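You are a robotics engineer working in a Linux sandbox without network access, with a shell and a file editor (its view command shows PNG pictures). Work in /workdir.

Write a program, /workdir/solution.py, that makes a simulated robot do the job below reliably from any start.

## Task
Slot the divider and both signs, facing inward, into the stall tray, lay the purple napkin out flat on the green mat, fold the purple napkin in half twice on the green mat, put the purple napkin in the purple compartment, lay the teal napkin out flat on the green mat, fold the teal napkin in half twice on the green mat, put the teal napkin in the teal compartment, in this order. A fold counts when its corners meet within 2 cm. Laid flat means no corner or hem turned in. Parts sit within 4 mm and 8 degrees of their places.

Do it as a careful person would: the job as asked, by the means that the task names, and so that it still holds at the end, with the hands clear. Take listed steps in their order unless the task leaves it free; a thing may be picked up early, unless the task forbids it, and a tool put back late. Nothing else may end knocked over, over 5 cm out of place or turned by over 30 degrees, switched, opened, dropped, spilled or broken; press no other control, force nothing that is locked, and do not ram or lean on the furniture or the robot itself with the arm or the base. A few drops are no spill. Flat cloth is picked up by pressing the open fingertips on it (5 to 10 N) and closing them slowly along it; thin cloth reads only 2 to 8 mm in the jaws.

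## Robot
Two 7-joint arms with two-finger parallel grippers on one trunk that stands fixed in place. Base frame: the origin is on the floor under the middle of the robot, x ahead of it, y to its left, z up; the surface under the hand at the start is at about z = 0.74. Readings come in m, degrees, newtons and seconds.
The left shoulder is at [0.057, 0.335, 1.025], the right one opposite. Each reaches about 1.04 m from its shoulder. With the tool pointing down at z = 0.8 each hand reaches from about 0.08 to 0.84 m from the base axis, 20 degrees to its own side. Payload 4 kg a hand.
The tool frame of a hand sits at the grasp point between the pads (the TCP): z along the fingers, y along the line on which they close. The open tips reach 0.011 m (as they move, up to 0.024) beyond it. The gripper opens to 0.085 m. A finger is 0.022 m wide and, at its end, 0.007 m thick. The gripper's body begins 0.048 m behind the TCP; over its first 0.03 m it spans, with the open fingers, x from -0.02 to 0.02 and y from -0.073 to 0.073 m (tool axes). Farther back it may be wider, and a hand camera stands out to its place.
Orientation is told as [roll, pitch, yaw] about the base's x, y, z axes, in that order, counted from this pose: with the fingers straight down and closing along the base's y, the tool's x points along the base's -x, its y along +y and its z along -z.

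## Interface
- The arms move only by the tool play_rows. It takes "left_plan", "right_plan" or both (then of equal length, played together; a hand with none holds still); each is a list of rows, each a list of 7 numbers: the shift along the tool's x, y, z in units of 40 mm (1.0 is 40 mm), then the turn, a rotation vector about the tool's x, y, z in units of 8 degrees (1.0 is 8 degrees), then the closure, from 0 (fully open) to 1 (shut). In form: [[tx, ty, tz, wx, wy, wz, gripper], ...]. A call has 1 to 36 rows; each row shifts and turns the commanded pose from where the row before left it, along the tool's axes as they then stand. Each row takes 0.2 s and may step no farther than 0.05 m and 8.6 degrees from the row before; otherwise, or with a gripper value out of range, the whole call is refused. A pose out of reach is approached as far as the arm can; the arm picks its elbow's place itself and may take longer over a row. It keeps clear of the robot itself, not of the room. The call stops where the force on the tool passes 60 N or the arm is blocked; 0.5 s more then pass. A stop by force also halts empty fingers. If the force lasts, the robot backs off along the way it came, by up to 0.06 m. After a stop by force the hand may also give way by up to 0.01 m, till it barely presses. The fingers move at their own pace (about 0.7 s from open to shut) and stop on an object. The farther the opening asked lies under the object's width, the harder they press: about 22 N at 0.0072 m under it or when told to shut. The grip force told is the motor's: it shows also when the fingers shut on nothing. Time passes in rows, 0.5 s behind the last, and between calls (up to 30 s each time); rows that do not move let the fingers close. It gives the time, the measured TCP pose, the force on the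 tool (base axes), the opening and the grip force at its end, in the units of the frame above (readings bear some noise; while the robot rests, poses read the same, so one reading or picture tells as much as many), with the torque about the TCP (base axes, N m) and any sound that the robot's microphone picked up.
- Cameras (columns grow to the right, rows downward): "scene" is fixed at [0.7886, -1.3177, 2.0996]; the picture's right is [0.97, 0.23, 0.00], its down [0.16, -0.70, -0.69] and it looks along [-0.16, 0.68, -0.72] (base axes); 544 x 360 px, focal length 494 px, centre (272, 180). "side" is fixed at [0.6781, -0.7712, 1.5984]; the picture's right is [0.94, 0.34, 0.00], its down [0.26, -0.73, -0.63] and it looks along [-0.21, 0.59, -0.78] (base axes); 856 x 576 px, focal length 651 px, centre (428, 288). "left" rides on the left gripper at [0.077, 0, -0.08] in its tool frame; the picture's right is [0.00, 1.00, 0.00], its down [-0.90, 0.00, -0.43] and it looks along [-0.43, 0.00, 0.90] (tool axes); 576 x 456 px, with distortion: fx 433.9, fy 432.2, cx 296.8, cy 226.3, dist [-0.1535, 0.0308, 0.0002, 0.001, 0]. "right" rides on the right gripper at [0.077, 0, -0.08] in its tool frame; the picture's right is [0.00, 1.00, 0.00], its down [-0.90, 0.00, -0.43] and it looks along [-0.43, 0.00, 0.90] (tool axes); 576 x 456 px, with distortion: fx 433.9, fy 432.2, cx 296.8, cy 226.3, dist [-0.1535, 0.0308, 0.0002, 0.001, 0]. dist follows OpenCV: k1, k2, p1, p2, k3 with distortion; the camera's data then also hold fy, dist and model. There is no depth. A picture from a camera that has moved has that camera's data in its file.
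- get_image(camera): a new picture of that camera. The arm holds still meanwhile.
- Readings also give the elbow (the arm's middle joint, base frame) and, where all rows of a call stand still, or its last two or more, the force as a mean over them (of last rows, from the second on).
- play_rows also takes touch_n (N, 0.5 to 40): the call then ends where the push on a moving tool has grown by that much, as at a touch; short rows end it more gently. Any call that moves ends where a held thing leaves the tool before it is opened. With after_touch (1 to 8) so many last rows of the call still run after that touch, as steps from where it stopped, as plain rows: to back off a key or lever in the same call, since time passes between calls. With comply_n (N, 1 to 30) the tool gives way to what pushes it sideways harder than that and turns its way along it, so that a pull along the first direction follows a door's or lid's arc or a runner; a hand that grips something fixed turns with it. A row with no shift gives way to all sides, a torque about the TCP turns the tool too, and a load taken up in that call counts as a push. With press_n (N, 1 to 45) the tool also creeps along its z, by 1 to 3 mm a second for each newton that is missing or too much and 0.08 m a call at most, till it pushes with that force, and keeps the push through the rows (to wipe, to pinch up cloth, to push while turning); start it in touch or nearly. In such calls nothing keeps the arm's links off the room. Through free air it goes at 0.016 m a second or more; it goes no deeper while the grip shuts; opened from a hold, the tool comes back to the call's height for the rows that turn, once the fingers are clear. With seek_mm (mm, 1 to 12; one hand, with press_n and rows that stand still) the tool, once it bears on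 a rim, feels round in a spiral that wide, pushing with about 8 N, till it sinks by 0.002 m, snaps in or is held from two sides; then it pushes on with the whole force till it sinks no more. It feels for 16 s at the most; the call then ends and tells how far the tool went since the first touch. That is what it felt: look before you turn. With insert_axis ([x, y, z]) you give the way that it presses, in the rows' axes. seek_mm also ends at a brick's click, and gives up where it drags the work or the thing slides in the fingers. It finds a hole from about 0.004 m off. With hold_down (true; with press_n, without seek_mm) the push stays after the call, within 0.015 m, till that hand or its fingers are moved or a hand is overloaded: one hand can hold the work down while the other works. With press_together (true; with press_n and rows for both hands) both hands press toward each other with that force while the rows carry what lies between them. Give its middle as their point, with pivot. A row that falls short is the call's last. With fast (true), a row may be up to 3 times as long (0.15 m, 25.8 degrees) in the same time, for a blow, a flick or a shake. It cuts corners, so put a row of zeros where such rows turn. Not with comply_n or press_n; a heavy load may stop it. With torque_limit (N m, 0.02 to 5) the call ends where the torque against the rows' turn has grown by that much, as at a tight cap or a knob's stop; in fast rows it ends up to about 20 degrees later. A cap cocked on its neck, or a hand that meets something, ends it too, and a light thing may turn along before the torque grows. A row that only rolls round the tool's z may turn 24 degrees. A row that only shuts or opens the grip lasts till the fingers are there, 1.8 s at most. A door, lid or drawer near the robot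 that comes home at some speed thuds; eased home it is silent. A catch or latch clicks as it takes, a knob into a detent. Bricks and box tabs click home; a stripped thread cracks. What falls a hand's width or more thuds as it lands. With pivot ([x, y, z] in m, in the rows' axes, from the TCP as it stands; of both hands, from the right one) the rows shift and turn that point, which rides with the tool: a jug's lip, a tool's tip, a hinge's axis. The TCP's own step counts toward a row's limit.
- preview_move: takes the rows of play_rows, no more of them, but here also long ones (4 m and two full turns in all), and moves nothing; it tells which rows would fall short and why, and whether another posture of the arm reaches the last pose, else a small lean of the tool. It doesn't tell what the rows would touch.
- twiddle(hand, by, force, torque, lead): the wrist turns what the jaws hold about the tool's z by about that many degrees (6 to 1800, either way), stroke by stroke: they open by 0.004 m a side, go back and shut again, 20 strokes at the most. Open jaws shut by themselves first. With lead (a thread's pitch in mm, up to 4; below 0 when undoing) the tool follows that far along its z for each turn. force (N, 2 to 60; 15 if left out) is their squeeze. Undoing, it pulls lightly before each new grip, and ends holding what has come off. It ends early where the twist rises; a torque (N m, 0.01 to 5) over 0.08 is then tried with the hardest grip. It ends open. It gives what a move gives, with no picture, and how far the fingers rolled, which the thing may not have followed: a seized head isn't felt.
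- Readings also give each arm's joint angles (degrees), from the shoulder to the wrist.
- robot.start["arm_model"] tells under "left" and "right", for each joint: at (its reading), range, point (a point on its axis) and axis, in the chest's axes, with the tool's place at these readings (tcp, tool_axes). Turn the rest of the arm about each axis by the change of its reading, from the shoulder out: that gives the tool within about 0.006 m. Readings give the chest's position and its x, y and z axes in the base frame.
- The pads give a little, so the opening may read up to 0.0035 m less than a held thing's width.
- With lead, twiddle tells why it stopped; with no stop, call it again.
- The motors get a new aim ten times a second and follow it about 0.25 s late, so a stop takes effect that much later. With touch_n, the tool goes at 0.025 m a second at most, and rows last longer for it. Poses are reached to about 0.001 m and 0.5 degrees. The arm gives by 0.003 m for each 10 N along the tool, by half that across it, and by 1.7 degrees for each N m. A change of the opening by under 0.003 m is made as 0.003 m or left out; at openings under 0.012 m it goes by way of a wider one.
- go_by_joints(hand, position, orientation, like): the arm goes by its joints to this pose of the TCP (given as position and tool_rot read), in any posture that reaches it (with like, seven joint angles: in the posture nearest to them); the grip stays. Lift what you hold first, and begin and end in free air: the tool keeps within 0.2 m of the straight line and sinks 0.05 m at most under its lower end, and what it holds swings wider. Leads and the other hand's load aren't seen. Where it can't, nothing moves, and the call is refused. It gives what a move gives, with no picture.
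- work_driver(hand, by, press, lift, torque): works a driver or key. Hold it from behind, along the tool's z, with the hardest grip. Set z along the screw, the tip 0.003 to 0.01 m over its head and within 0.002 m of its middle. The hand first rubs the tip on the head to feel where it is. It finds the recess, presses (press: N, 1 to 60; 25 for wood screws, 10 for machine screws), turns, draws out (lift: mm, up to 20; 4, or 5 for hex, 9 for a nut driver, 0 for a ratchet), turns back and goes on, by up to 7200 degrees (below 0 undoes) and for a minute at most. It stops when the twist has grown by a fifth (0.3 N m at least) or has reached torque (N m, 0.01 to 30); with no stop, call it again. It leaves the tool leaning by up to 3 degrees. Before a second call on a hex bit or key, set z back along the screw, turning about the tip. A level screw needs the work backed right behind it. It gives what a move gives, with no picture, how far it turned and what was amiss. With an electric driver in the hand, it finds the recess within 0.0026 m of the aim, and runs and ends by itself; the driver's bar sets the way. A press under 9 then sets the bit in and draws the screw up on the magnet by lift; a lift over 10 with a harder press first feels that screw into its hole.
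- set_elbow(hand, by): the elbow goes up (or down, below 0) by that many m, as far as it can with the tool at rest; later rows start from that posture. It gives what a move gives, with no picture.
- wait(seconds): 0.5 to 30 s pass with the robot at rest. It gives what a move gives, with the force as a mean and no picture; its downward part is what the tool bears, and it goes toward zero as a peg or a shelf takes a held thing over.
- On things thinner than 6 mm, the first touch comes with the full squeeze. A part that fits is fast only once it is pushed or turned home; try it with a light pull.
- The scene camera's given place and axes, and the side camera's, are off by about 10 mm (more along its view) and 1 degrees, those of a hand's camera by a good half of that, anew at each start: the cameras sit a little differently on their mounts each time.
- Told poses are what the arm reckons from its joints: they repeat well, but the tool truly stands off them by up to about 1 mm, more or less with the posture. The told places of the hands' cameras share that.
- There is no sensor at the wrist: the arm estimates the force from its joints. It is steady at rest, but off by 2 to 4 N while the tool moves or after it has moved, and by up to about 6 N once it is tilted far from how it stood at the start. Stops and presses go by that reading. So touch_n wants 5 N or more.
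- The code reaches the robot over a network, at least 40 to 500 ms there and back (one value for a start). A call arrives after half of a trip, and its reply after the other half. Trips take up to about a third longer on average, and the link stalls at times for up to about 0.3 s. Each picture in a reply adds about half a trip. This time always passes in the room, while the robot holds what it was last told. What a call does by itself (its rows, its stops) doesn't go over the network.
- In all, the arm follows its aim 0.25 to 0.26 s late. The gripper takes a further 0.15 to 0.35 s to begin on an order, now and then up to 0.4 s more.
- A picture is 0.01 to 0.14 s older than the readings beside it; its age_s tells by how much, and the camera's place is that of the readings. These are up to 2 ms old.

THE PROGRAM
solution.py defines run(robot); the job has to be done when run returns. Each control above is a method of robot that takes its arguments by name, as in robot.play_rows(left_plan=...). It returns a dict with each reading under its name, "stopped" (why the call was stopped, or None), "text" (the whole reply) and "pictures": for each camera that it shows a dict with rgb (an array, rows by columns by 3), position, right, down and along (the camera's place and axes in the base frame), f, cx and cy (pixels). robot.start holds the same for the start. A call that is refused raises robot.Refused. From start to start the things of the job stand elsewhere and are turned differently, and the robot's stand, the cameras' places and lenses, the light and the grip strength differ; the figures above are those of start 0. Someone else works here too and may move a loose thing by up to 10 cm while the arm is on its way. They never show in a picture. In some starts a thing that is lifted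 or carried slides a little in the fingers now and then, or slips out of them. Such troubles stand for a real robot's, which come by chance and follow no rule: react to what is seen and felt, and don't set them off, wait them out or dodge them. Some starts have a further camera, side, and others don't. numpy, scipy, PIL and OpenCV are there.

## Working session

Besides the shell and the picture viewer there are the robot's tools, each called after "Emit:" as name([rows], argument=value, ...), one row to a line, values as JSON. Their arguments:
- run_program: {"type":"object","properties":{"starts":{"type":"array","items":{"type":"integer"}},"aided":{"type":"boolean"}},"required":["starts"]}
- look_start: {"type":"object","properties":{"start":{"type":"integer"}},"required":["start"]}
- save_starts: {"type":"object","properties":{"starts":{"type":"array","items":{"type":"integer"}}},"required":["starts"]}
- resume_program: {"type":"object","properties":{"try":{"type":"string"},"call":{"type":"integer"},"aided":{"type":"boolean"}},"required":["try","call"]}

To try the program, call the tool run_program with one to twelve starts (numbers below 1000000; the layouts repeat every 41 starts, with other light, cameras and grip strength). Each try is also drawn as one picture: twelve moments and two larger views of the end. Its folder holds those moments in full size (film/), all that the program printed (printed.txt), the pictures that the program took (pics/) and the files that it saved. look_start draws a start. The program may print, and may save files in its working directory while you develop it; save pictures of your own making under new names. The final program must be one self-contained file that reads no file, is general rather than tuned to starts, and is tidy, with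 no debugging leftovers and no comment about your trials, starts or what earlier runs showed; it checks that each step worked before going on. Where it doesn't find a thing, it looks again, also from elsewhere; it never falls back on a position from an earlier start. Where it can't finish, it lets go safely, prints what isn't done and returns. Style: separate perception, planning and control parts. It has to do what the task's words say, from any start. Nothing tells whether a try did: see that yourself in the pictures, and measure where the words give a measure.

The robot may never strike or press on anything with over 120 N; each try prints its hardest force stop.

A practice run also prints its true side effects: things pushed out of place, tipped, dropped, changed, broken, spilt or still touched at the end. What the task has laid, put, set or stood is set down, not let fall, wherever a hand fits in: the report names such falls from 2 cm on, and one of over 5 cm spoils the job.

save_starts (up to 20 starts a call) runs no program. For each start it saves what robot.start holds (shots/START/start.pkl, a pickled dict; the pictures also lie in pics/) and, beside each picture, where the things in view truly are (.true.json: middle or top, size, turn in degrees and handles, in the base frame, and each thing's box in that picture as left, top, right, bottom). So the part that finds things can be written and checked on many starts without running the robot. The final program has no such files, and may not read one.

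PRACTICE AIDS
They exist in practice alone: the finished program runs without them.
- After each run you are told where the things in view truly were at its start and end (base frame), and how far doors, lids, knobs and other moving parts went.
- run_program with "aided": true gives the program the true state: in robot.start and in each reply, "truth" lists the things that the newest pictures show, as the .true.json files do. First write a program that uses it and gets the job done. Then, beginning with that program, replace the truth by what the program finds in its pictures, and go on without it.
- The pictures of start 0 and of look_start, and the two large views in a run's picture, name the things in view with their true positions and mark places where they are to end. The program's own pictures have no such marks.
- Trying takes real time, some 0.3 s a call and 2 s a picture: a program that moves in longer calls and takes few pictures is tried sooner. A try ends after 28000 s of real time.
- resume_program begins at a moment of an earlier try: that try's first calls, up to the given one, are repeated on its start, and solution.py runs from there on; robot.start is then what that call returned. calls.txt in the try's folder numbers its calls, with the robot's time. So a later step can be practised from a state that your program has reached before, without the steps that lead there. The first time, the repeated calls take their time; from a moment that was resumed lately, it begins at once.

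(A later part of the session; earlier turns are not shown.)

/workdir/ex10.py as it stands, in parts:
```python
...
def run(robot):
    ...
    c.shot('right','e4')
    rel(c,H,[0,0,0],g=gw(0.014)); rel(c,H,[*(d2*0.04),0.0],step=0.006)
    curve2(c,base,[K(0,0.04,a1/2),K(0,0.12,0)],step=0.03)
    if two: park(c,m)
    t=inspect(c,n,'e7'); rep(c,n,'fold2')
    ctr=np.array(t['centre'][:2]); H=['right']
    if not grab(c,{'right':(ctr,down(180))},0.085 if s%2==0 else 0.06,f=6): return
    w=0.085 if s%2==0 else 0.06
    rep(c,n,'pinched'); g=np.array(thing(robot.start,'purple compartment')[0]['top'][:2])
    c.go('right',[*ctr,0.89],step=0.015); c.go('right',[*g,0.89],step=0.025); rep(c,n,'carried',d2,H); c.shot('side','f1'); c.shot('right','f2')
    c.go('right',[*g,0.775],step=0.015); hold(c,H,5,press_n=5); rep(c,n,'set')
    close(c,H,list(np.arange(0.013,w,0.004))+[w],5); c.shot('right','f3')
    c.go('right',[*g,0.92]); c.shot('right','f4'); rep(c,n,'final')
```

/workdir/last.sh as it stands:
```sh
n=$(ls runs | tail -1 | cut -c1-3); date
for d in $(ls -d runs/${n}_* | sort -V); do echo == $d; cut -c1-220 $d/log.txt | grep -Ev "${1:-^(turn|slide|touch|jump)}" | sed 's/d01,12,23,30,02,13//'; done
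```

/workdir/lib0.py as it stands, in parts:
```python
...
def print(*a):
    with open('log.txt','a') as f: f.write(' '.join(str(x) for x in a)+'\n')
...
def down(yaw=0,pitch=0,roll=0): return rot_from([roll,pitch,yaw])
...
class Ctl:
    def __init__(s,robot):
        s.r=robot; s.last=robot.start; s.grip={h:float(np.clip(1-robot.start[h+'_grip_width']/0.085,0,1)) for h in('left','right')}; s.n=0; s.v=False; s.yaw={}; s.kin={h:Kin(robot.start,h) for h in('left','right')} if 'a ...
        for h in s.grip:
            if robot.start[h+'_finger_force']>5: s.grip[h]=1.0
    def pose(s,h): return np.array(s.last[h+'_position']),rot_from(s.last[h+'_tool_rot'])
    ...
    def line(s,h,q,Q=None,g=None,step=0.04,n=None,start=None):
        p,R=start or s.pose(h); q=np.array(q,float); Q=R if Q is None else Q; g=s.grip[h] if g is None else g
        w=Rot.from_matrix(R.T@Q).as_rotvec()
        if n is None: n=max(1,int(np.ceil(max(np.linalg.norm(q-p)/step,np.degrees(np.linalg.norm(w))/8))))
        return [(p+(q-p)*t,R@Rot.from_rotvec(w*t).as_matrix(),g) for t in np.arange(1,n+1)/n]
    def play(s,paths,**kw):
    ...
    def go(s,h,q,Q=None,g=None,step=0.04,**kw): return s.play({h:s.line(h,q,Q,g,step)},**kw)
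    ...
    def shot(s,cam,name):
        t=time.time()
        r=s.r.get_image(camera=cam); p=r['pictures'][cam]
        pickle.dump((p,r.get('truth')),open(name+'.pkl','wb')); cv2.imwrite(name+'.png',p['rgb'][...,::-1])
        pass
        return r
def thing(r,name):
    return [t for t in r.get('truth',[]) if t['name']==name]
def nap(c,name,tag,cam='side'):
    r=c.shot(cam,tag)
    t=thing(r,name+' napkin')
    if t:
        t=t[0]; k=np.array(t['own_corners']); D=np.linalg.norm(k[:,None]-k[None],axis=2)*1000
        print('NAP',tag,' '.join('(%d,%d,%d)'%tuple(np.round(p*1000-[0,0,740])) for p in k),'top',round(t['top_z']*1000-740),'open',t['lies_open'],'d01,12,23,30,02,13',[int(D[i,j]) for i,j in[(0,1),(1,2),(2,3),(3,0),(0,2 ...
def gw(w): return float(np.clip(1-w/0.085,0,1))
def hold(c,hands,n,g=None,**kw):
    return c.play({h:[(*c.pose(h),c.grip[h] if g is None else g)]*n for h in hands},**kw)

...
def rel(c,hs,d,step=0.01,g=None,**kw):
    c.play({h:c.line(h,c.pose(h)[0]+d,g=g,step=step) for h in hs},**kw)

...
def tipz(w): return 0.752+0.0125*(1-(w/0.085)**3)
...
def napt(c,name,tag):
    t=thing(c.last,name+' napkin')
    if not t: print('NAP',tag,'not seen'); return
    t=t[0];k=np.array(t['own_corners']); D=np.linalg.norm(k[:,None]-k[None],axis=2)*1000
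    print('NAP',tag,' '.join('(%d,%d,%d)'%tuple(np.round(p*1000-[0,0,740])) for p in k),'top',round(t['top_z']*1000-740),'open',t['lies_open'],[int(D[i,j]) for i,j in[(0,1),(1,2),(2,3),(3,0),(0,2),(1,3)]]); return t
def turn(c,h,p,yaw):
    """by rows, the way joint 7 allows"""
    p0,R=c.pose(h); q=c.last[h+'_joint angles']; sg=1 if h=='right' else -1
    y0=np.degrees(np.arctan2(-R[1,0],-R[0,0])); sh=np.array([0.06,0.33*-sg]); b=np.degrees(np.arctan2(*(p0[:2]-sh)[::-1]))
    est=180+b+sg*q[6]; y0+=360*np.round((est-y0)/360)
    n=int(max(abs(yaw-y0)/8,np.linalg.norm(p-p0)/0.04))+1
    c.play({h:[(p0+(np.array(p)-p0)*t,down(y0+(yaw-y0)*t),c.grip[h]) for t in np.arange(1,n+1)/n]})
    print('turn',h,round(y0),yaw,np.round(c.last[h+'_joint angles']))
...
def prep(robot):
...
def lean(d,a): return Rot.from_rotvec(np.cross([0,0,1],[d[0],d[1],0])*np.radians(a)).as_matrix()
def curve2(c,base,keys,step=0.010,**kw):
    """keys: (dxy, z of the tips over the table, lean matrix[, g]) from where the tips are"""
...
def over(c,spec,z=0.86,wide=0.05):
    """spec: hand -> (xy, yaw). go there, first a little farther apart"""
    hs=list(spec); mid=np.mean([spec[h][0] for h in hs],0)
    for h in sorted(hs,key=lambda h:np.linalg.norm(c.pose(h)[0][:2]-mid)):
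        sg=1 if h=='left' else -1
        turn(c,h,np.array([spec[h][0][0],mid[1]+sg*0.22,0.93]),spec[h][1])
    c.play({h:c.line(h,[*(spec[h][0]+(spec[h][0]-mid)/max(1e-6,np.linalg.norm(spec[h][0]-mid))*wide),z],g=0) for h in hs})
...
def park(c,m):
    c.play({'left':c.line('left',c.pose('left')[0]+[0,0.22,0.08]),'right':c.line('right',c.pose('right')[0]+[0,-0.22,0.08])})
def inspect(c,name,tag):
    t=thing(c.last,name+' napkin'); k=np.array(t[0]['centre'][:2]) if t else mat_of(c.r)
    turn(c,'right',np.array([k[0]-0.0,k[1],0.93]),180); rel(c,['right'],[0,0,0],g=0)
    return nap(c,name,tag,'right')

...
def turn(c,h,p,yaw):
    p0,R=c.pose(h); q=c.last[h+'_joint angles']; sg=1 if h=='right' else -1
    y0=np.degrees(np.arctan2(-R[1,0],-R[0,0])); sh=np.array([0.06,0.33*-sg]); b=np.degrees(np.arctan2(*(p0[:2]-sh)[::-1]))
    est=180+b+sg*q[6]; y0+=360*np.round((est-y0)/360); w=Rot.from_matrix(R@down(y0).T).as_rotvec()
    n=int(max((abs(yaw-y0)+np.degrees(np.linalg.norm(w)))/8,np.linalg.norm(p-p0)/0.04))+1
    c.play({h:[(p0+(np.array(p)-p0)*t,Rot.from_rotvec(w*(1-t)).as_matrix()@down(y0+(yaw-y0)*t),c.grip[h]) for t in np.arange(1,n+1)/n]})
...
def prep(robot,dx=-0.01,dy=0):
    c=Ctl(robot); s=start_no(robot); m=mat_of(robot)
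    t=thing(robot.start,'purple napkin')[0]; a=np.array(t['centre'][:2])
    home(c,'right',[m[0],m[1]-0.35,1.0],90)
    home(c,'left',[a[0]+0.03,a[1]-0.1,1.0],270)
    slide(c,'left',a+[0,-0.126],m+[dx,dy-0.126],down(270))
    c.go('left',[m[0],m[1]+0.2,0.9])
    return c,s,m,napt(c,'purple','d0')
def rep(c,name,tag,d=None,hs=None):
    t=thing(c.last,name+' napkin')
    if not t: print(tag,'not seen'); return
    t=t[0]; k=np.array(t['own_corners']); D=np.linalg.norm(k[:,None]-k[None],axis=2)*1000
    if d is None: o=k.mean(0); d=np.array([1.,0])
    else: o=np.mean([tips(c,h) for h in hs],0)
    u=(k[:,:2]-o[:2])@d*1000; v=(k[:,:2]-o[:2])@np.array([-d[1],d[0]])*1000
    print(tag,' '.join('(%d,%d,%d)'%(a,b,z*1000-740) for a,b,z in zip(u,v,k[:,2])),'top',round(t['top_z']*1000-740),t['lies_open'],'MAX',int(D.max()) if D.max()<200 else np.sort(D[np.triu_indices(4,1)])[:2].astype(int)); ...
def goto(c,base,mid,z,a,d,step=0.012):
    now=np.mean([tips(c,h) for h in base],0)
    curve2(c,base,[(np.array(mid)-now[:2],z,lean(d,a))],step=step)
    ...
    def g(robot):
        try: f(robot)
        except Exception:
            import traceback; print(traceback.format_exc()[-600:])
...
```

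```bash
cd /workdir && ./last.sh '^(turn|slide|touch|jump|NAP|L |home|\[)' | cut -c1-200
```

```text
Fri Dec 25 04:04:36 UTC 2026
== runs/015_start0
T 30 0 6  W279,279 t0 | 20,20:t0 | 12,13:t0 | 8,8:t0 | 4,4:t1 | 30,29:t9
T 30 0 8  W251,247 t10 | 20,20:t8 | 13,12:t12 | 2,2:t12 | 29,30:t10
T 30 3 6  W241,235 t9 | 20,20:t14 | 12,12:t15 | 0,2:t16 | 30,30:t12
T 26 0 6  W236,228 t11 | 20,20:t14 | 12,12:t17 | 2,2:t17 | 26,26:t13
T 34 0 6  W233,224 t13 | 20,20:t16 | 12,12:t14 | 2,2:t17 | 34,34:t14
T 30 0 5  W227,214 t15 | 20,20:t17 | 12,12:t17 | 2,2:t18 | 29,29:t14
T 30 -3 6  W224,209 t13 | 20,20:t16 | 12,12:t16 | 2,2:t17 | 29,30:t15
T 49 0 6  W216,201 t16 | 20,20:t21 | 12,12:t22 | 2,2:t22 | 50,49:t16
== runs/015_start2
T 30 0 6  W280,280 t0 | 20,21:t13 | 12,12:t14 | 2,2:t16 | 30,29:t11
T 49 0 6  W262,271 t11 | 20,20:t22 | 12,12:t22 | 2,2:t23 | 50,50:t15
T 34 0 6  W252,249 t14 | 20,20:t18 | 12,12:t18 | 2,2:t21 | 34,34:t14
T 30 0 8  W247,247 t15 | 20,20:t19 | 12,12:t21 | 2,2:t21 | 29,30:t15
T 26 0 6  W244,244 t14 | 20,20:t17 | 12,12:t18 | 2,2:t19 | 26,26:t15
T 30 3 6  W242,241 t15 | 20,20:t19 | 12,12:t20 | 2,2:t20 | 29,29:t17
T 42 0 6  W242,237 t16 | 20,20:t22 | 12,12:t24 | 2,2:t24 | 42,42:t18
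T 30 0 10  W236,231 t16 | 20,20:t19 | 12,12:t21 | 2,2:t22 | 29,30:t17
== runs/015_start5
T 30 0 6 ln W279,279 t0 | 21,20:t11 | 12,13:t16 | 2,1:t14 | 29,29:t13
T 30 0 6 one W260,267 t12 | 21,30:t12 | 12,30:t12 | 2,2:t15 | 29,2:t25
T 85 0 6 part W234,255 t16 | 78,77:t18 | 69,69:t22 | 62,62:t26 | 49,50:t31 | 85,85:t28
T 85 0 6 part W228,253 t17 | 78,77:t18 | 69,69:t23 | 61,61:t28 | 48,49:t33 | 85,85:t28
T 60 0 6 part W226,252 t18 | 53,52:t20 | 44,44:t23 | 36,36:t27 | 24,24:t28 | 60,60:t20
T 60 0 6 part W217,254 t21 | 52,52:t26 | 44,44:t28 | 36,36:t29 | 23,23:t33 | 60,61:t24
T 85 0 6 part W216,239 t23 | 77,78:t26 | 69,70:t29 | 62,60:t30 | 49,48:t31 | 85,85:t29
T 30 0 6  W212,232 t23 | 20,20:t26 | 12,13:t28 | 2,2:t28 | 29,29:t24
== runs/015_start6
T 30 0 6 in W280,280 t0 | 30,30:t0 | 21,21:t15 | 13,13:t19 | 0,2:t18 | 29,29:t16
T 30 0 6 edge W262,250 t10 | 21,21:t13 | 13,13:t15 | 0,2:t17 | 30,28:t12
T 30 0 6 one W255,240 t10 | 21,31:t12 | 13,31:t13 | 2,2:t17 | 30,2:t35
T 30 0 6 one W211,239 t21 | 21,30:t19 | 12,30:t20 | 2,2:t20 | 29,2:t34
T 30 0 6 ln W206,230 t16 | 21,21:t17 | 12,12:t19 | 0,2:t20 | 29,28:t17
T 30 0 6 ln W197,218 t16 | 21,22:t18 | 13,13:t19 | 2,2:t22 | 29,29:t17
T 30 0 6 in W193,211 t17 | 30,30:t18 | 21,21:t19 | 12,13:t21 | 2,2:t22 | 29,29:t18
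T 30 0 6  W183,201 t18 | 21,21:t19 | 13,12:t22 | 2,2:t26 | 29,29:t19
== runs/015_start7
T 30 0 6 tw W280,280 t0 | 30,30:t13 | 20,20:t4 | 12,12:t8 | 0,2:t10 | 29,30:t17
T 30 0 6 tw W228,227 t14 | 30,30:t21 | 20,21:t19 | 12,12:t18 | 0,2:t14 | 29,29:t20
T 30 0 6 sh W207,193 t15 | 30,30:t16 | 21,20:t14 | 13,13:t12 | 0,2:t14 | 29,29:t15
T 30 0 6 sh W191,181 t13 | 30,30:t11 | 20,21:t9 | 12,13:t12 | 0,2:t18 | 29,29:t11
T 30 0 6 tw W177,166 t10 | 30,30:t11 | 21,21:t11 | 12,13:t11 | 0,2:t12 | 29,28:t9
T 30 0 6 sh W161,159 t9 | 30,30:t14 | 20,20:t9 | 13,13:t8 | 1,2:t11 | 30,30:t8
T 30 0 6 out W152,148 t7 | 30,30:t9 | 21,20:t9 | 12,12:t9 | 0,2:t7 | 28,30:t7
T 30 0 6 out W142,143 t6 | 30,30:t8 | 20,20:t8 | 12,12:t7 | 0,2:t7 | 29,30:t6
== runs/015_start16
T 30 0 6 sh W279,279 t0 | 30,30:t0 | 20,21:t0 | 13,12:t5 | 8,9:t6 | 4,5:t6 | 29,29:t13
T 30 0 6 out W236,239 t13 | 30,30:t12 | 20,20:t11 | 13,12:t9 | 2,2:t10 | 29,29:t13
T 30 0 6 in W228,226 t9 | 30,30:t17 | 20,20:t19 | 12,12:t22 | 0,2:t26 | 29,29:t16
T 30 0 6 in W216,211 t15 | 30,30:t21 | 20,20:t23 | 12,12:t26 | 2,2:t28 | 29,28:t21
T 30 0 6 tw W215,206 t16 | 30,30:t13 | 20,20:t12 | 12,13:t12 | 0,2:t11 | 29,28:t11
T 30 0 6 edge W196,187 t11 | 21,21:t11 | 13,13:t11 | 2,2:t11 | 29,29:t10
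T 30 0 6 edge W192,181 t11 | 21,21:t11 | 13,14:t11 | 1,2:t11 | 29,29:t10
T 30 0 6  W192,179 t11 | 20,20:t10 | 12,12:t11 | 2,2:t16 | 29,30:t9
```

```bash
cd /workdir
cat >> lib0.py <<'E'

def down_at(c,P,R,w,f):
    H=list(P)
    c.play({h:c.line(h,[*P[h],tipz(w)+0.03],R[h],gw(w))+[(np.array([*P[h],tipz(w)+z]),R[h],gw(w)) for z in(0.03,0.03,0.018,0.008,0.004)] for h in H})
    c.play({h:[(*c.pose(h),c.grip[h])]*5 for h in H},press_n=f)
def cl(c,H,ws,f):
    for k in range(3):
        c.play({h:[(*c.pose(h),c.grip[h] if k==0 else gw(ws[0]))]*2+[(*c.pose(h),gw(w)) for w in ws] for h in H},press_n=f)
        if not c.last['stopped']: break
        now=max(c.last[h+'_grip_width'] for h in H); ws=[w for w in ws if (w<now-0.002 if ws[-1]<ws[0] else w>now+0.002)] or ws[-1:]
def drag(c,h,a,b,R,f=5):
    off=-R[:2,2]*0.011
    down_at(c,{h:np.array(a)+off},{h:R},0.085,f)
    c.play({h:[(*c.pose(h),0)]*4+c.line(h,[*(np.array(b)+off),c.pose(h)[0][2]],R,step=0.012)},press_n=f)
    rel(c,[h],[0,0,0.08],step=0.04)
def ramp(c,base,d,start,L,r1,r2,a,name,tag,step=0.012):
    H=list(base); K=lambda s,z,a:(d*s,z,lean(d,a))
    curve2(c,base,[K(0,0.06,0),K(0,L+0.022,0)],step=0.015)
    goto(c,base,start,L+0.022,a,d,step=0.02); hold(c,H,2)
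    t=rep(c,name,tag+' hang',d,H); print('  w',[c.last[h+'_grip_width'] for h in H]); c.shot('side',tag+'h')
    curve2(c,base,[K(0,L+0.008,a),K(r1,L-0.04,a),K(r1+r2,0.008,a)],step=step); rep(c,name,tag+'  END',d,H)
    rel(c,H,[0,0,0],g=gw(0.014)); rel(c,H,[*(d*0.025),0.004],step=0.006)
    curve2(c,base,[K(0.005,0.04,a/2),K(0,0.13,0)],step=0.03)
E
cat > ex13.py <<'E'
SG={'left':1,'right':-1}; YW={'left':270,'right':90}
@safe
def run(robot):
    c,s,m,t=prep(robot); X=np.array([1.,0]); Y=np.array([0,1.])
    par={0:(('ln',30,30,'low'),('in',30,34,'high')),2:(('in',30,34,'high'),('ln',34,49,'low')),7:(('',34,49,'low'),('ln',30,30,'high')),
         16:(('ln',34,30,'high'),('',34,34,'low')),6:(('ln',30,34,'low'),('in',30,49,'high')),5:(('in',30,49,'high'),('ln',30,30,'low'))}[s]
    for n,(mode,w1,w2,tr) in zip(('purple','teal'),par):
        print('#',n,mode,w1,w2,tr); N=n[0]
        T=lambda:thing(c.last,n+' napkin')[0]; top=lambda:round(T()['top_z']*1000-740)
        if n=='teal':
            a=np.array(thing(robot.start,'teal napkin')[0]['centre'][:2])
            turn(c,'left',np.array([*(a-X*0.126),0.86]),180)
            drag(c,'left',a-X*0.126,[m[0]-0.136,a[1]],lean(X,10)@down(180))
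            a=np.array([m[0]-0.01,a[1]]); turn(c,'left',np.array([*(a-Y*0.126),0.84]),270)
            drag(c,'left',a-Y*0.126,m+[-0.01,-0.126],down(270)); c.go('left',[m[0],m[1]+0.2,0.9]); c.shot('side','t0'); napt(c,n,'slid')
        ctr=np.array(T()['centre'][:2]); H=['left','right']; w=w1/1000
        over(c,{h:(ctr+Y*0.118*SG[h],YW[h]) for h in H},wide=0)
        for k in range(4):
            base={h:lean(Y*SG[h],12 if mode=='ln' else 0)@down(YW[h]) for h in H}
            down_at(c,{h:ctr+Y*0.118*SG[h] for h in H},base,w,6)
            if k==0: c.shot('left',N+'_l0')
            if mode=='in': c.play({h:[(*c.pose(h),c.grip[h])]*2+c.line(h,c.pose(h)[0]+[0,-SG[h]*0.005,0],n=3) for h in H},press_n=6)
            cl(c,H,[w-0.004,w-0.008,w-0.012,w-0.012,w-0.012],6); print('try',k,'top',top())
            c.shot('left',N+'_l1%d'%k); c.shot('right',N+'_r1%d'%k)
            if top()>6: break
            cl(c,H,[w-0.006,w,w],6); rel(c,H,[0,0,0.02],step=0.02)
        cl(c,H,list(np.arange(w-0.016,0.003,-0.004))+[0,0],6); print('shut',top(),[c.last[h+'_grip_width'] for h in H])
        ramp(c,base,X,[m[0]-0.14,m[1]],0.14-w/2+0.006,0.13,0.11,22,n,N+'1')
        park(c,m); t=inspect(c,n,N+'1e'); rep(c,n,'FOLD1')
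        k=np.array(t['own_corners'])[:,:2]; o=np.argsort(k[:,1]); e=k[o[2:]].mean(0)-k[o[:2]].mean(0); e/=np.linalg.norm(e)
        ctr=k.mean(0)+np.array([e[1],-e[0]])*0.06; H=['right']; w=w2/1000; yaw=180+np.degrees(np.arctan2(-e[0],e[1]))
        down_at(c,{'right':ctr},{'right':down(yaw)},w,6); c.shot('right',N+'_20')
        cl(c,H,[w-0.004,w-0.008,w-0.012,w-0.012,w-0.012],6); c.shot('right',N+'_21')
        cl(c,H,list(np.arange(w-0.016,0.003,-0.004))+[0,0],6); print('shut',top(),[c.last[h+'_grip_width'] for h in H]);c.shot('right',N+'_22')
        base={'right':down(180)}; g=np.array(thing(robot.start,n+' compartment')[0]['top'][:2]); x=min(g[0],m[0]+0.085)
        ramp(c,base,-Y,[x,m[1]+0.17],0.14-w/2+0.006,0.13,0.11,30,n,N+'2')
        t=inspect(c,n,N+'2e'); rep(c,n,'FOLD2')
        k=np.array(t['own_corners'])[:,:2].mean(0); P=k+[0.06,-0.115]; w=0.04
        down_at(c,{'right':P},base,w,6); c.shot('right',N+'_30')
        cl(c,H,list(np.arange(w-0.004,0.003,-0.004))+[0,0],6); print('shut',top(),[c.last[h+'_grip_width'] for h in H]); rep(c,n,'pinched')
        d=-Y
        if tr=='low':
            goto(c,base,P+d*0.02,0.055,15,d); goto(c,base,[g[0],g[1]+0.11],0.055,15,d)
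        else:
            goto(c,base,P,0.15,0,d); goto(c,base,[g[0],g[1]+0.14],0.135,15,d,step=0.02); rep(c,n,'hang',d,H); goto(c,base,[g[0],g[1]+0.07],0.12,15,d); goto(c,base,[g[0],g[1]+0.01],0.06,15,d)
        goto(c,base,[g[0],g[1]-0.03],0.045,15,d); c.shot('side',N+'_31'); goto(c,base,[g[0],g[1]-0.058],0.014,8,d); rep(c,n,'in',d,H); c.shot('right',N+'_32')
        rel(c,H,[0,0,0],g=gw(0.014)); goto(c,base,[g[0],g[1]-0.062],0.06,0,d)
        c.go('right',[g[0]-0.01,g[1],0.93],down(180),0); c.shot('right',N+'_33'); t=rep(c,n,'FINAL'); print(np.round(np.array(t['centre'][:2])-g,3))
E
cat lib0.py ex13.py > solution.py
```

```text
(no output)
```

Emit:
run_program(starts=[0,2,7,16,6,5], aided=true)

```text
start 0: the program ran to its end; ended at 286 s after 161 calls; force stops 0; side effects: none; picture: runs/016_start0/film.png
truly, at the start (base frame, m): plywood divider middle [0.717, -0.116, 0.767], turned -87.0 degrees; stall sign middle [0.671, -0.07, 0.776], turned -87.0 degrees; stall sign middle [0.675, -0.166, 0.776], turned -87.0 degrees; purple napkin middle [0.42, 0.29, 0.74], its own corners [[0.28, 0.43, 0.74], [0.28, 0.15, 0.74], [0.56, 0.15, 0.74], [0.56, 0.43, 0.74]], 100% lying open; green mat top [0.45, -0.035, 0.74], turned -90.0 degrees; purple compartment top [0.38, -0.37, 0.745], turned -90.0 degrees; teal napkin middle [0.72, 0.29, 0.74], its own corners [[0.58, 0.43, 0.74], [0.58, 0.15, 0.74], [0.86, 0.15, 0.74], [0.86, 0.43, 0.74]], 100% lying open; teal compartment top [0.571, -0.37, 0.745], turned -90.0 degrees; stall tray middle [0.485, -0.37, 0.757], turned -90.0 degrees
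truly, at the end (base frame, m): plywood divider middle [0.717, -0.116, 0.767], turned -87.0 degrees; stall sign middle [0.671, -0.07, 0.776], turned -87.0 degrees; stall sign middle [0.675, -0.166, 0.776], turned -87.0 degrees; purple napkin middle [0.374, -0.139, 0.756], its own corners [[0.396, -0.139, 0.74], [0.385, -0.126, 0.74], [0.43, -0.182, 0.791], [0.358, -0.213, 0.789]], 19% lying open; green mat top [0.45, -0.035, 0.74], turned -90.0 degrees; purple compartment top [0.38, -0.37, 0.745], turned -90.0 degrees; teal napkin middle [0.552, -0.362, 0.752], its own corners [[0.521, -0.313, 0.749], [0.59, -0.278, 0.778], [0.511, -0.304, 0.751], [0.573, -0.37, 0.767]], 23% lying open; teal compartment top [0.571, -0.37, 0.745], turned -90.0 degrees; stall tray middle [0.485, -0.37, 0.757], turned -90.0 degrees; sign block middle [0.695, -0.117, 0.75], turned -87.0 degrees

start 2: the program ran to its end; ended at 332 s after 131 calls; force stops 0; side effects: none; picture: runs/016_start2/film.png
truly, at the start (base frame, m): plywood divider middle [0.657, -0.111, 0.767], turned -81.0 degrees; stall sign middle [0.606, -0.07, 0.776], turned -81.0 degrees; stall sign middle [0.62, -0.165, 0.776], turned -81.0 degrees; purple napkin middle [0.37, 0.29, 0.74], its own corners [[0.23, 0.43, 0.74], [0.23, 0.15, 0.74], [0.51, 0.15, 0.74], [0.51, 0.43, 0.74]], 100% lying open; green mat top [0.4, -0.035, 0.74], turned -90.0 degrees; purple compartment top [0.331, -0.37, 0.745], turned -90.0 degrees; teal napkin middle [0.67, 0.29, 0.74], its own corners [[0.53, 0.43, 0.74], [0.53, 0.15, 0.74], [0.81, 0.15, 0.74], [0.81, 0.43, 0.74]], 100% lying open; teal compartment top [0.522, -0.37, 0.745], turned -90.0 degrees; stall tray middle [0.435, -0.37, 0.757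], turned -90.0 degrees; sign block middle [0.635, -0.115, 0.75], turned -81.0 degrees
truly, at the end (base frame, m): plywood divider middle [0.657, -0.111, 0.767], turned -81.0 degrees; purple napkin middle [0.31, -0.377, 0.759], its own corners [[0.257, -0.344, 0.764], [0.279, -0.303, 0.755], [0.346, -0.274, 0.776], [0.391, -0.337, 0.751]], 24% lying open; green mat top [0.4, -0.035, 0.74], turned -90.0 degrees; purple compartment top [0.331, -0.37, 0.745], turned -90.0 degrees; teal napkin middle [0.482, -0.039, 0.756], its own corners [[0.535, -0.093, 0.801], [0.387, 0.018, 0.749], [0.5, -0.006, 0.752], [0.558, -0.089, 0.74]], 21% lying open; teal compartment top [0.522, -0.37, 0.745], turned -90.0 degrees; stall tray middle [0.435, -0.37, 0.757], turned -90.0 degrees; sign block middle [0.635, -0.115, 0.75], turned -81.0 degrees

start 7: the program ran to its end; ended at 347 s after 144 calls; force stops 0; side effects: none; picture: runs/016_start7/film.png
truly, at the start (base frame, m): plywood divider middle [0.657, -0.096, 0.767], turned -82.0 degrees; stall sign middle [0.607, -0.054, 0.776], turned -82.0 degrees; stall sign middle [0.62, -0.149, 0.776], turned -82.0 degrees; purple napkin middle [0.37, 0.29, 0.74], its own corners [[0.23, 0.43, 0.74], [0.23, 0.15, 0.74], [0.51, 0.15, 0.74], [0.51, 0.43, 0.74]], 100% lying open; green mat top [0.4, -0.035, 0.74], turned -90.0 degrees; purple compartment top [0.33, -0.37, 0.745], turned -90.0 degrees; teal napkin middle [0.67, 0.29, 0.74], its own corners [[0.53, 0.43, 0.74], [0.53, 0.15, 0.74], [0.81, 0.15, 0.74], [0.81, 0.43, 0.74]], 100% lying open; teal compartment top [0.521, -0.37, 0.745], turned -90.0 degrees; sign block middle [0.635, -0.099, 0.75], turned -82.0 degrees; stall tray middle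 [0.435, -0.37, 0.757], turned -90.0 degrees
truly, at the end (base frame, m): plywood divider middle [0.657, -0.096, 0.767], turned -82.0 degrees; stall sign middle [0.607, -0.054, 0.776], turned -82.0 degrees; stall sign middle [0.62, -0.149, 0.776], turned -82.0 degrees; purple napkin middle [0.313, -0.365, 0.758], its own corners [[0.269, -0.276, 0.785], [0.258, -0.326, 0.745], [0.402, -0.303, 0.745], [0.372, -0.339, 0.797]], 26% lying open; green mat top [0.4, -0.035, 0.74], turned -90.0 degrees; purple compartment top [0.33, -0.37, 0.745], turned -90.0 degrees; teal napkin middle [0.498, -0.361, 0.759], its own corners [[0.518, -0.334, 0.771], [0.509, -0.278, 0.758], [0.494, -0.279, 0.791], [0.519, -0.335, 0.775]], 20% lying open; teal compartment top [0.521, -0.37, 0.745], turned -90.0 degrees; stall tray middle [0.435, -0.37, 0.757], turned -90.0 degrees; sign block middle [0.635, -0.099, 0.75], turned -82.0 degrees

start 16: the program ran to its end; ended at 341 s after 151 calls; force stops 0; side effects: none; picture: runs/016_start16/film.png
truly, at the start (base frame, m): plywood divider middle [0.712, -0.095, 0.767], turned -90.0 degrees; stall sign middle [0.668, -0.047, 0.776], turned -90.0 degrees; stall sign middle [0.668, -0.143, 0.776], turned -90.0 degrees; purple napkin middle [0.42, 0.29, 0.74], its own corners [[0.28, 0.43, 0.74], [0.28, 0.15, 0.74], [0.56, 0.15, 0.74], [0.56, 0.43, 0.74]], 100% lying open; green mat top [0.45, -0.035, 0.74], turned -90.0 degrees; purple compartment top [0.38, -0.37, 0.745], turned -90.0 degrees; teal napkin middle [0.72, 0.29, 0.74], its own corners [[0.58, 0.43, 0.74], [0.58, 0.15, 0.74], [0.86, 0.15, 0.74], [0.86, 0.43, 0.74]], 100% lying open; teal compartment top [0.571, -0.37, 0.745], turned -90.0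 degrees; sign block middle [0.69, -0.095, 0.75], turned -90.0 degrees; stall tray middle [0.485, -0.37, 0.757], turned -90.0 degrees
truly, at the end (base frame, m): stall sign middle [0.668, -0.047, 0.776], turned -90.0 degrees; purple napkin middle [0.369, -0.364, 0.756], its own corners [[0.317, -0.279, 0.75], [0.317, -0.28, 0.749], [0.401, -0.295, 0.748], [0.472, -0.336, 0.751]], 27% lying open; green mat top [0.45, -0.035, 0.74], turned -90.0 degrees; purple compartment top [0.38, -0.37, 0.745], turned -90.0 degrees; teal napkin middle [0.558, -0.372, 0.755], its own corners [[0.484, -0.307, 0.746], [0.556, -0.308, 0.745], [0.605, -0.304, 0.757], [0.616, -0.304, 0.777]], 24% lying open; teal compartment top [0.571, -0.37, 0.745], turned -90.0 degrees; stall tray middle [0.485, -0.37, 0.757], turned -90.0 degrees; sign block middle [0.69, -0.095, 0.75], turned -90.0 degrees

start 6: the program ran to its end; ended at 301 s after 140 calls; force stops 0; side effects: none; picture: runs/016_start6/film.png
truly, at the start (base frame, m): plywood divider middle [0.662, -0.104, 0.767], turned -91.0 degrees; stall sign middle [0.619, -0.055, 0.776], turned -91.0 degrees; stall sign middle [0.617, -0.151, 0.776], turned -91.0 degrees; purple napkin middle [0.37, 0.29, 0.74], its own corners [[0.23, 0.43, 0.74], [0.23, 0.15, 0.74], [0.51, 0.15, 0.74], [0.51, 0.43, 0.74]], 100% lying open; green mat top [0.4, -0.035, 0.74], turned -90.0 degrees; purple compartment top [0.331, -0.37, 0.745], turned -90.0 degrees; teal napkin middle [0.67, 0.29, 0.74], its own corners [[0.53, 0.43, 0.74], [0.53, 0.15, 0.74], [0.81, 0.15, 0.74], [0.81, 0.43, 0.74]], 100% lying open; teal compartment top [0.522, -0.37, 0.745], turned -90.0 degrees; stall tray middle [0.435, -0.37,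 0.757], turned -90.0 degrees; sign block middle [0.64, -0.103, 0.75], turned -91.0 degrees
truly, at the end (base frame, m): plywood divider middle [0.662, -0.104, 0.767], turned -91.0 degrees; stall sign middle [0.619, -0.055, 0.776], turned -91.0 degrees; stall sign middle [0.617, -0.151, 0.776], turned -91.0 degrees; purple napkin middle [0.318, -0.361, 0.76], its own corners [[0.253, -0.325, 0.749], [0.255, -0.322, 0.762], [0.244, -0.304, 0.748], [0.403, -0.28, 0.76]], 23% lying open; purple compartment top [0.331, -0.37, 0.745], turned -90.0 degrees; teal napkin middle [0.475, -0.036, 0.755], its own corners [[0.372, 0.022, 0.756], [0.514, -0.008, 0.74], [0.556, 0.002, 0.741], [0.558, -0.012, 0.741]], 23% lying open; teal compartment top [0.522, -0.37, 0.745], turned -90.0 degrees; stall tray middle [0.435, -0.37, 0.757], turned -90.0 degrees; sign block middle [0.64, -0.103, 0.75], turned -91.0 degrees

start 5: the program ran to its end; ended at 283 s after 131 calls; force stops 0; side effects: none; picture: runs/016_start5/film.png
truly, at the start (base frame, m): plywood divider middle [0.711, -0.045, 0.767], turned -85.0 degrees; stall sign middle [0.663, -0.002, 0.776], turned -85.0 degrees; stall sign middle [0.671, -0.097, 0.776], turned -85.0 degrees; purple napkin middle [0.42, 0.34, 0.74], its own corners [[0.28, 0.48, 0.74], [0.28, 0.2, 0.74], [0.56, 0.2, 0.74], [0.56, 0.48, 0.74]], 100% lying open; green mat top [0.45, 0.015, 0.74], turned -90.0 degrees; purple compartment top [0.38, -0.32, 0.745], turned -90.0 degrees; teal napkin middle [0.72, 0.34, 0.74], its own corners [[0.58, 0.48, 0.74], [0.58, 0.2, 0.74], [0.86, 0.2, 0.74], [0.86, 0.48, 0.74]], 100% lying open; teal compartment top [0.571, -0.32, 0.745], turned -90.0 degrees; sign block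 middle [0.689, -0.047, 0.75], turned -85.0 degrees; stall tray middle [0.485, -0.32, 0.757], turned -90.0 degrees
truly, at the end (base frame, m): plywood divider middle [0.711, -0.045, 0.767], turned -85.0 degrees; stall sign middle [0.663, -0.002, 0.776], turned -85.0 degrees; stall sign middle [0.671, -0.097, 0.776], turned -85.0 degrees; purple napkin middle [0.383, -0.343, 0.75], its own corners [[0.31, -0.291, 0.746], [0.322, -0.284, 0.745], [0.317, -0.278, 0.746], [0.324, -0.279, 0.746]], 21% lying open; green mat top [0.45, 0.015, 0.74], turned -90.0 degrees; purple compartment top [0.381, -0.322, 0.745], turned -90.0 degrees; teal napkin middle [0.466, 0.005, 0.743], its own corners [[0.344, 0.142, 0.74], [0.372, -0.129, 0.74], [0.584, -0.115, 0.74], [0.59, 0.124, 0.74]], 77% lying open; teal compartment top [0.572, -0.321, 0.745], turned -90.0 degrees; stall tray middle [0.485, -0.321, 0.757], turned -90.0 degrees; sign block middle [0.689, -0.047, 0.75], turned -85.0 degrees
```

```bash
cd /workdir && ./last.sh '^(turn|slide|touch|jump|NAP (d0|..e)|L |home|\[.*err 0.00)' | cut -c1-150
```

```text
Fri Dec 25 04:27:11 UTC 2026
== runs/016_start0
# purple ln 30 30 low
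try 0 top 0
try 1 top 6
try 2 top 13
shut 12 [0.0, 0.0]
p1 hang (9,140,0) (14,-139,0) (248,-135,0) (242,144,0) top 16 0.86 MAX [233 234]
  w [0.0, 0.0]
p1  END (-229,139,0) (-224,-140,0) (9,-136,0) (3,143,0) top 16 0.86 MAX [233 234]
FOLD1 (-126,132,0) (-109,-146,0) (126,-133,0) (108,146,0) top 16 0.87 MAX [235 236]
shut 31 [0.0017]
p2 hang (75,27,0) (118,18,0) (-24,51,25) (-29,56,33) top 163 0.21 MAX 156
  w [0.0017]
p2  END (-128,2,0) (-98,0,0) (-122,59,11) (-122,50,29) top 50 0.28 MAX 64
FOLD2 (-29,12,0) (-30,-17,0) (34,2,8) (24,3,22) top 45 0.29 MAX 68
shut 45 [0.0]
pinched (-29,12,0) (-30,-17,0) (34,2,8) (24,3,22) top 45 0.29 MAX 68
in (-451,1,0) (-421,0,0) (-441,65,8) (-442,55,22) top 45 0.29 MAX 68
FINAL (-29,12,0) (-30,-17,0) (34,2,8) (24,3,22) top 45 0.29 MAX 68
[-0.009  0.343]
# teal in 30 34 high
NAP slid (327,48,0) (473,-171,0) (670,-11,0) (554,190,0) top 0 open 0.91 [263, 253, 232, 267, 348, 369]
try 0 top 0
try 1 top 0
try 2 top 13
shut 15 [0.0014, 0.0]
t1 hang (-8,187,11) (128,-20,0) (72,144,0) (-4,162,116) top 155 0.22 MAX [ 92 108]
  w [0.0007, 0.0]
t1  END (-135,201,1) (-103,-12,0) (-168,140,2) (-34,161,1) top 50 0.31 MAX [ 69 108]
FOLD1 (-28,78,4) (5,-136,0) (-54,16,1) (78,40,1) top 45 0.32 MAX [ 67 113]
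shut 43 [0.0017]
t2 hang (-74,-50,86) (65,-32,0) (-80,-18,39) (-26,8,85) top 160 0.15 MAX 165
  w [0.0017]
t2  END (-100,-54,5) (-161,-9,0) (-116,-58,5) (-69,18,24) top 34 0.24 MAX 99
FOLD2 (-30,-10,3) (18,48,0) (-34,4,4) (46,-41,23) top 34 0.24 MAX 97
shut 33 [0.0017]
pinched (-30,-5,2) (21,48,0) (-33,5,5) (42,-48,21) top 33 0.23 MAX 101
hang (-11,-61,20) (-68,-4,1) (-23,-65,6) (-33,-10,80) top 142 0.1 MAX 92
in (-115,-48,16) (-152,19,41) (-126,-56,19) (-57,2,31) top 41 0.23 MAX 97
FINAL (-27,3,9) (41,38,38) (-37,12,11) (24,-53,27) top 38 0.23 MAX 94
[-0.019  0.008]
== runs/016_start2
# purple in 30 34 high
try 0 top 16
shut 20 [0.0016, 0.0016]
p1 hang (14,139,36) (-13,-137,34) (13,-138,30) (20,139,35) top 165 0.12 MAX [ 6 27]
  w [0.0016, 0.0016]
p1  END (-123,141,1) (-123,-138,1) (-124,-139,0) (-118,140,0) top 20 0.5 MAX [1 5]
FOLD1 (0,140,1) (0,-139,1) (-1,-140,0) (3,139,0) top 12 0.51 MAX [1 4]
shut 22 [0.0016]
p2 hang (-33,-64,34) (18,-44,25) (84,-11,0) (64,54,0) top 162 0.16 MAX 157
  w [0.0016]
p2  END (-125,-59,0) (-126,-38,3) (-159,0,0) (-129,76,7) top 58 0.26 MAX 136
FOLD2 (-58,-8,1) (-37,-8,2) (10,21,0) (84,-3,3) top 54 0.28 MAX 143
shut 56 [0.002]
pinched (-68,-13,6) (-45,-13,8) (21,28,0) (91,-2,2) top 56 0.27 MAX 160
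hang (-7,-101,40) (26,-50,13) (-15,-47,11) (-42,18,35) top 159 0.14 MAX 125
in (-83,-74,24) (-124,-52,16) (-151,13,35) (-91,57,13) top 49 0.23 MAX 132
FINAL (-61,-29,24) (-39,11,15) (27,40,36) (72,-22,11) top 47 0.24 MAX 134
[-0.021 -0.007]
# teal ln 34 49 low
NAP slid (224,-6,0) (412,-189,0) (596,-19,0) (426,178,0) top 0 open 0.95 [262, 250, 260, 273, 372, 367]
try 0 top 10
shut 24 [0.0012, 0.0]
t1 hang (35,145,0) (124,-62,0) (98,173,0) (-18,158,170) top 170 0.3 MAX [ 68 178]
  w [0.0008, 0.0]
t1  END (-191,148,13) (-113,-61,9) (-127,173,0) (28,121,21) top 32 0.33 MAX [ 69 165]
FOLD1 (-89,55,14) (-20,-156,16) (-24,76,0) (133,23,26) top 29 0.35 MAX [ 69 167]
shut 31 [0.002]
t2 hang (-86,-13,85) (111,-85,8) (-7,66,78) (16,69,119) top 161 0.19 MAX [ 47 112]
  w [0.002]
t2  END (-4,45,56) (-130,-97,5) (-98,15,14) (-17,73,3) top 59 0.2 MAX [ 61 100]
FOLD2 (39,-49,64) (-108,61,8) (4,36,12) (63,-47,0) top 64 0.21 MAX [ 68 102]
shut 61 [0.0]
pinched (39,-50,61) (-108,60,9) (4,36,12) (63,-46,0) top 61 0.21 MAX [ 65 101]
in (-335,12,61) (-446,-135,9) (-422,-22,12) (-339,35,0) top 61 0.21 MAX [ 65 101]
FINAL (39,-50,61) (-108,60,9) (4,36,12) (63,-46,0) top 61 0.21 MAX [ 65 101]
[-0.04   0.331]
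== runs/016_start5
# purple in 30 49 high
try 0 top 14
shut 18 [0.0016, 0.0016]
p1 hang (-22,140,34) (-19,-137,35) (-5,-138,29) (-12,136,29) top 166 0.11 MAX [11 15]
  w [0.0016, 0.0016]
p1  END (-123,139,1) (-120,-140,1) (-123,-140,0) (-123,139,0) top 18 0.5 MAX [1 3]
FOLD1 (-1,140,1) (2,-140,1) (-1,-140,0) (0,140,0) top 17 0.5 MAX [1 3]
shut 32 [0.0016]
p2 hang (0,-64,39) (15,-52,24) (6,-57,21) (-3,-55,26) top 161 0.08 MAX 25
  w [0.0016]
p2  END (-105,-71,2) (-113,-57,0) (-119,-59,1) (-117,-58,1) top 36 0.24 MAX 18
FOLD2 (-9,-8,7) (4,0,0) (2,5,1) (3,3,1) top 30 0.24 MAX 18
shut 31 [0.002]
pinched (-9,-6,2) (6,-1,0) (0,3,1) (1,2,1) top 31 0.2 MAX 16
hang (-12,-55,41) (12,-34,29) (7,-33,23) (-3,-34,27) top 153 0.11 MAX 34
in (-86,-70,8) (-94,-58,5) (-99,-63,6) (-99,-56,6) top 34 0.21 MAX 19
FINAL (-8,-7,6) (3,0,5) (-1,5,6) (5,4,6) top 34 0.21 MAX 18
[ 0.003 -0.023]
# teal ln 30 30 low
NAP slid (310,154,0) (335,-116,0) (595,-113,0) (585,167,0) top 0 open 0.98 [271, 260, 280, 275, 390, 377]
try 0 top 16
shut 14 [0.0, 0.0]
t1 hang (16,138,0) (49,-131,0) (270,-129,0) (262,150,0) top 16 0.86 MAX [221 246]
  w [0.0, 0.0]
t1  END (-223,139,0) (-190,-130,0) (30,-128,0) (22,151,0) top 16 0.86 MAX [221 246]
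FOLD1 (-133,131,0) (-100,-138,0) (120,-136,0) (112,143,0) top 16 0.85 MAX [221 246]
shut 31 [0.0]
t2 hang (28,-200,0) (297,-164,0) (273,58,0) (34,43,0) top 30 0.79 MAX [224 239]
  w [0.0]
t2  END (-211,-201,0) (57,-165,0) (33,57,0) (-205,42,0) top 30 0.79 MAX [224 239]
FOLD2 (-133,131,0) (-100,-137,0) (123,-116,0) (111,122,0) top 29 0.8 MAX [224 239]
shut 30 [0.0008]
pinched (-128,136,0) (-100,-134,0) (110,-120,0) (117,118,0) top 30 0.76 MAX [211 239]
in (-519,-228,0) (-248,-200,0) (-262,11,0) (-501,17,0) top 30 0.77 MAX [212 239]
FINAL (-128,136,0) (-100,-134,0) (111,-120,0) (117,118,0) top 30 0.77 MAX [212 239]
[-0.105  0.325]
== runs/016_start6
# purple ln 30 34 low
try 0 top 10
shut 12 [0.0016, 0.0]
p1 hang (0,128,25) (-8,-149,53) (5,-135,21) (20,140,27) top 159 0.1 MAX [23 37]
  w [0.0016, 0.0]
p1  END (-114,173,0) (-183,-97,0) (-207,-76,0) (-103,183,0) top 16 0.5 MAX [14 31]
FOLD1 (38,127,1) (-31,-143,0) (-54,-122,0) (49,137,0) top 16 0.5 MAX [14 31]
shut 36 [0.0016]
p2 hang (-30,-68,43) (-13,-35,21) (153,-22,0) (-9,62,0) top 158 0.23 MAX 194
  w [0.0016]
p2  END (-113,-67,0) (-125,-31,15) (-54,-27,0) (-186,96,15) top 55 0.28 MAX 181
FOLD2 (-66,-10,0) (-28,7,10) (-20,-63,0) (115,66,19) top 43 0.28 MAX 198
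shut 51 [0.0016]
pinched (-63,-10,4) (-33,6,15) (-26,-50,0) (122,55,22) top 51 0.27 MAX 198
in (-100,-78,13) (-107,-75,27) (-128,-84,13) (-148,72,25) top 76 0.22 MAX 158
FINAL (-36,-17,9) (-34,-14,23) (-45,3,9) (114,27,20) top 70 0.23 MAX 162
[-0.013  0.009]
# teal in 30 49 high
NAP slid (294,102,0) (331,-170,0) (586,-159,0) (570,120,0) top 0 open 0.98 [274, 255, 279, 276, 391, 375]
try 0 top 0
try 1 top 19
shut 20 [0.0, 0.0]
t1 hang (57,139,3) (94,-133,0) (300,-130,0) (290,148,0) top 21 0.82 MAX [206 233]
  w [0.0, 0.0]
t1  END (-180,139,3) (-143,-133,0) (62,-130,0) (52,148,0) top 21 0.82 MAX [206 233]
FOLD1 (-125,137,0) (-96,-136,0) (110,-140,0) (111,139,0) top 20 0.83 MAX [207 237]
shut 38 [0.0016]
t2 hang (57,-102,0) (70,39,0) (-21,53,27) (-27,51,39) top 155 0.22 MAX 180
  w [0.0016]
t2  END (-132,-107,14) (-114,24,0) (-110,63,1) (-101,51,2) top 66 0.22 MAX 172
FOLD2 (-126,23,15) (15,-10,0) (56,0,1) (54,-11,1) top 60 0.23 MAX 185
shut 59 [0.0]
pinched (-128,20,16) (14,-9,0) (56,1,1) (57,-13,1) top 59 0.23 MAX 189
hang (-251,-150,16) (-221,-8,0) (-231,33,1) (-217,35,1) top 59 0.23 MAX 189
in (-450,-149,16) (-420,-7,0) (-430,34,1) (-416,36,1) top 59 0.23 MAX 189
FINAL (-128,20,16) (14,-9,0) (56,1,1) (58,-13,1) top 59 0.23 MAX 189
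[-0.047  0.334]
== runs/016_start7
# purple  34 49 low
try 0 top 0
try 1 top 5
try 2 top 12
shut 15 [0.0, 0.0017]
p1 hang (35,60,0) (-6,-157,43) (-31,-165,65) (157,20,0) top 161 0.25 MAX [ 34 128]
  w [0.0, 0.0017]
p1  END (-222,24,18) (-116,-140,6) (-67,-192,1) (-78,27,0) top 69 0.37 MAX [ 71 145]
FOLD1 (-101,91,21) (5,-69,4) (55,-123,9) (40,102,0) top 65 0.4 MAX [ 74 144]
shut 52 [0.0019]
p2 hang (-74,-103,82) (32,-59,90) (9,34,0) (-43,38,13) top 185 0.16 MAX 181
  w [0.0019]
p2  END (-95,-122,22) (-48,-58,0) (-142,75,0) (-105,34,55) top 55 0.32 MAX [77 82]
FOLD2 (-104,-5,27) (-41,-51,0) (93,45,0) (52,11,53) top 53 0.33 MAX [75 82]
shut 48 [0.0017]
pinched (-106,3,26) (-45,-44,0) (99,36,0) (52,5,48) top 48 0.33 MAX [73 81]
in (-159,-84,48) (-101,-72,5) (-124,70,7) (-86,42,57) top 60 0.27 MAX 164
FINAL (-56,34,45) (-67,-15,5) (76,8,5) (46,-28,57) top 57 0.26 MAX 145
[-0.017  0.005]
# teal ln 30 30 high
NAP slid (254,104,0) (288,-168,0) (539,-161,0) (524,119,0) top 0 open 0.96 [274, 251, 280, 270, 389, 371]
try 0 top 12
shut 11 [0.0017, 0.0]
t1 hang (-13,194,64) (47,-33,0) (172,45,0) (-31,140,46) top 159 0.31 MAX [ 59 147]
  w [0.0017, 0.0]
t1  END (-103,141,1) (-198,-12,0) (-62,44,0) (-107,134,3) top 46 0.33 MAX 180
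FOLD1 (14,64,1) (-80,-92,1) (55,-32,0) (10,61,8) top 46 0.33 MAX 183
shut 33 [0.0007]
t2 hang (-33,-45,42) (80,-19,23) (79,-38,0) (-7,-5,33) top 154 0.17 MAX 120
  w [0.0]
t2  END (-98,-43,40) (-143,-27,0) (-143,-39,13) (-107,-26,39) top 65 0.2 MAX 62
FOLD2 (-5,-15,36) (5,15,0) (-7,16,13) (7,-15,32) top 61 0.21 MAX 48
shut 59 [0.0017]
pinched (8,-19,33) (-1,16,0) (-20,27,11) (12,-24,26) top 59 0.21 MAX 63
hang (-64,-19,63) (-33,-18,0) (-79,-44,13) (-38,-6,49) top 140 0.12 MAX 70
in (-86,-7,43) (-150,-18,34) (-153,-28,49) (-87,-7,45) top 70 0.19 MAX 70
FINAL (8,-27,31) (-1,28,18) (-16,27,51) (9,-28,35) top 58 0.2 MAX 63
[-0.023  0.009]
== runs/016_start16
# purple ln 34 30 high
try 0 top 14
shut 15 [0.0007, 0.0007]
p1 hang (0,140,27) (-9,-138,27) (-4,-140,28) (15,138,29) top 159 0.1 MAX [ 5 16]
  w [0.0007, 0.0005]
p1  END (-124,139,1) (-122,-140,1) (-120,-141,0) (-121,138,0) top 15 0.49 MAX [2 3]
FOLD1 (0,140,1) (-2,-139,0) (0,-140,0) (2,139,0) top 17 0.49 MAX [2 3]
shut 32 [0.0017]
p2 hang (-11,-59,32) (-9,-47,23) (120,18,0) (32,107,0) top 164 0.19 MAX 175
  w [0.0017]
p2  END (-126,-54,1) (-126,-54,0) (-105,19,0) (-134,110,21) top 65 0.27 MAX 166
FOLD2 (-61,0,1) (-60,1,0) (16,-16,0) (104,12,19) top 64 0.28 MAX 167
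shut 39 [0.0012]
pinched (-62,3,1) (-63,2,0) (13,0,0) (112,-6,1) top 39 0.28 MAX 176
hang (-47,-60,0) (-24,-59,0) (18,-21,14) (49,64,37) top 143 0.15 MAX 162
in (-148,-60,17) (-147,-62,17) (-133,22,11) (-99,83,12) top 55 0.27 MAX 153
FINAL (-59,17,10) (-59,17,9) (24,2,9) (94,-38,10) top 56 0.27 MAX 163
[-0.011  0.006]
# teal  34 34 low
NAP slid (295,105,0) (309,-174,0) (588,-161,0) (574,119,0) top 0 open 1.0 [279, 279, 280, 279, 395, 395]
try 0 top 0
try 1 top 0
try 2 top 0
try 3 top 8
shut 11 [0.0017, 0.0017]
t1 hang (3,131,34) (-14,-146,57) (43,-129,37) (0,145,47) top 158 0.16 MAX [19 63]
  w [0.0017, 0.0017]
t1  END (-117,133,0) (-99,-145,2) (-123,-129,0) (-101,149,0) top 15 0.46 MAX [22 28]
FOLD1 (-6,131,0) (11,-147,1) (-13,-131,0) (7,147,0) top 14 0.47 MAX [21 29]
shut 35 [0.0017]
t2 hang (-4,-74,44) (17,-16,15) (87,17,0) (-4,8,1) top 160 0.14 MAX 137
  w [0.0017]
t2  END (-100,-83,0) (-133,-18,3) (-141,26,4) (-156,18,37) top 62 0.26 MAX 122
FOLD2 (-70,-33,0) (-4,0,0) (42,9,4) (32,25,32) top 59 0.26 MAX 122
shut 49 [0.0019]
pinched (-77,-27,0) (-7,0,0) (47,6,0) (36,22,23) top 49 0.25 MAX 129
in (-124,-84,5) (-119,-13,5) (-123,34,19) (-123,48,36) top 50 0.25 MAX 136
FINAL (-80,-1,6) (-9,-2,5) (39,1,17) (50,1,37) top 49 0.24 MAX 134
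[-0.013 -0.002]
```

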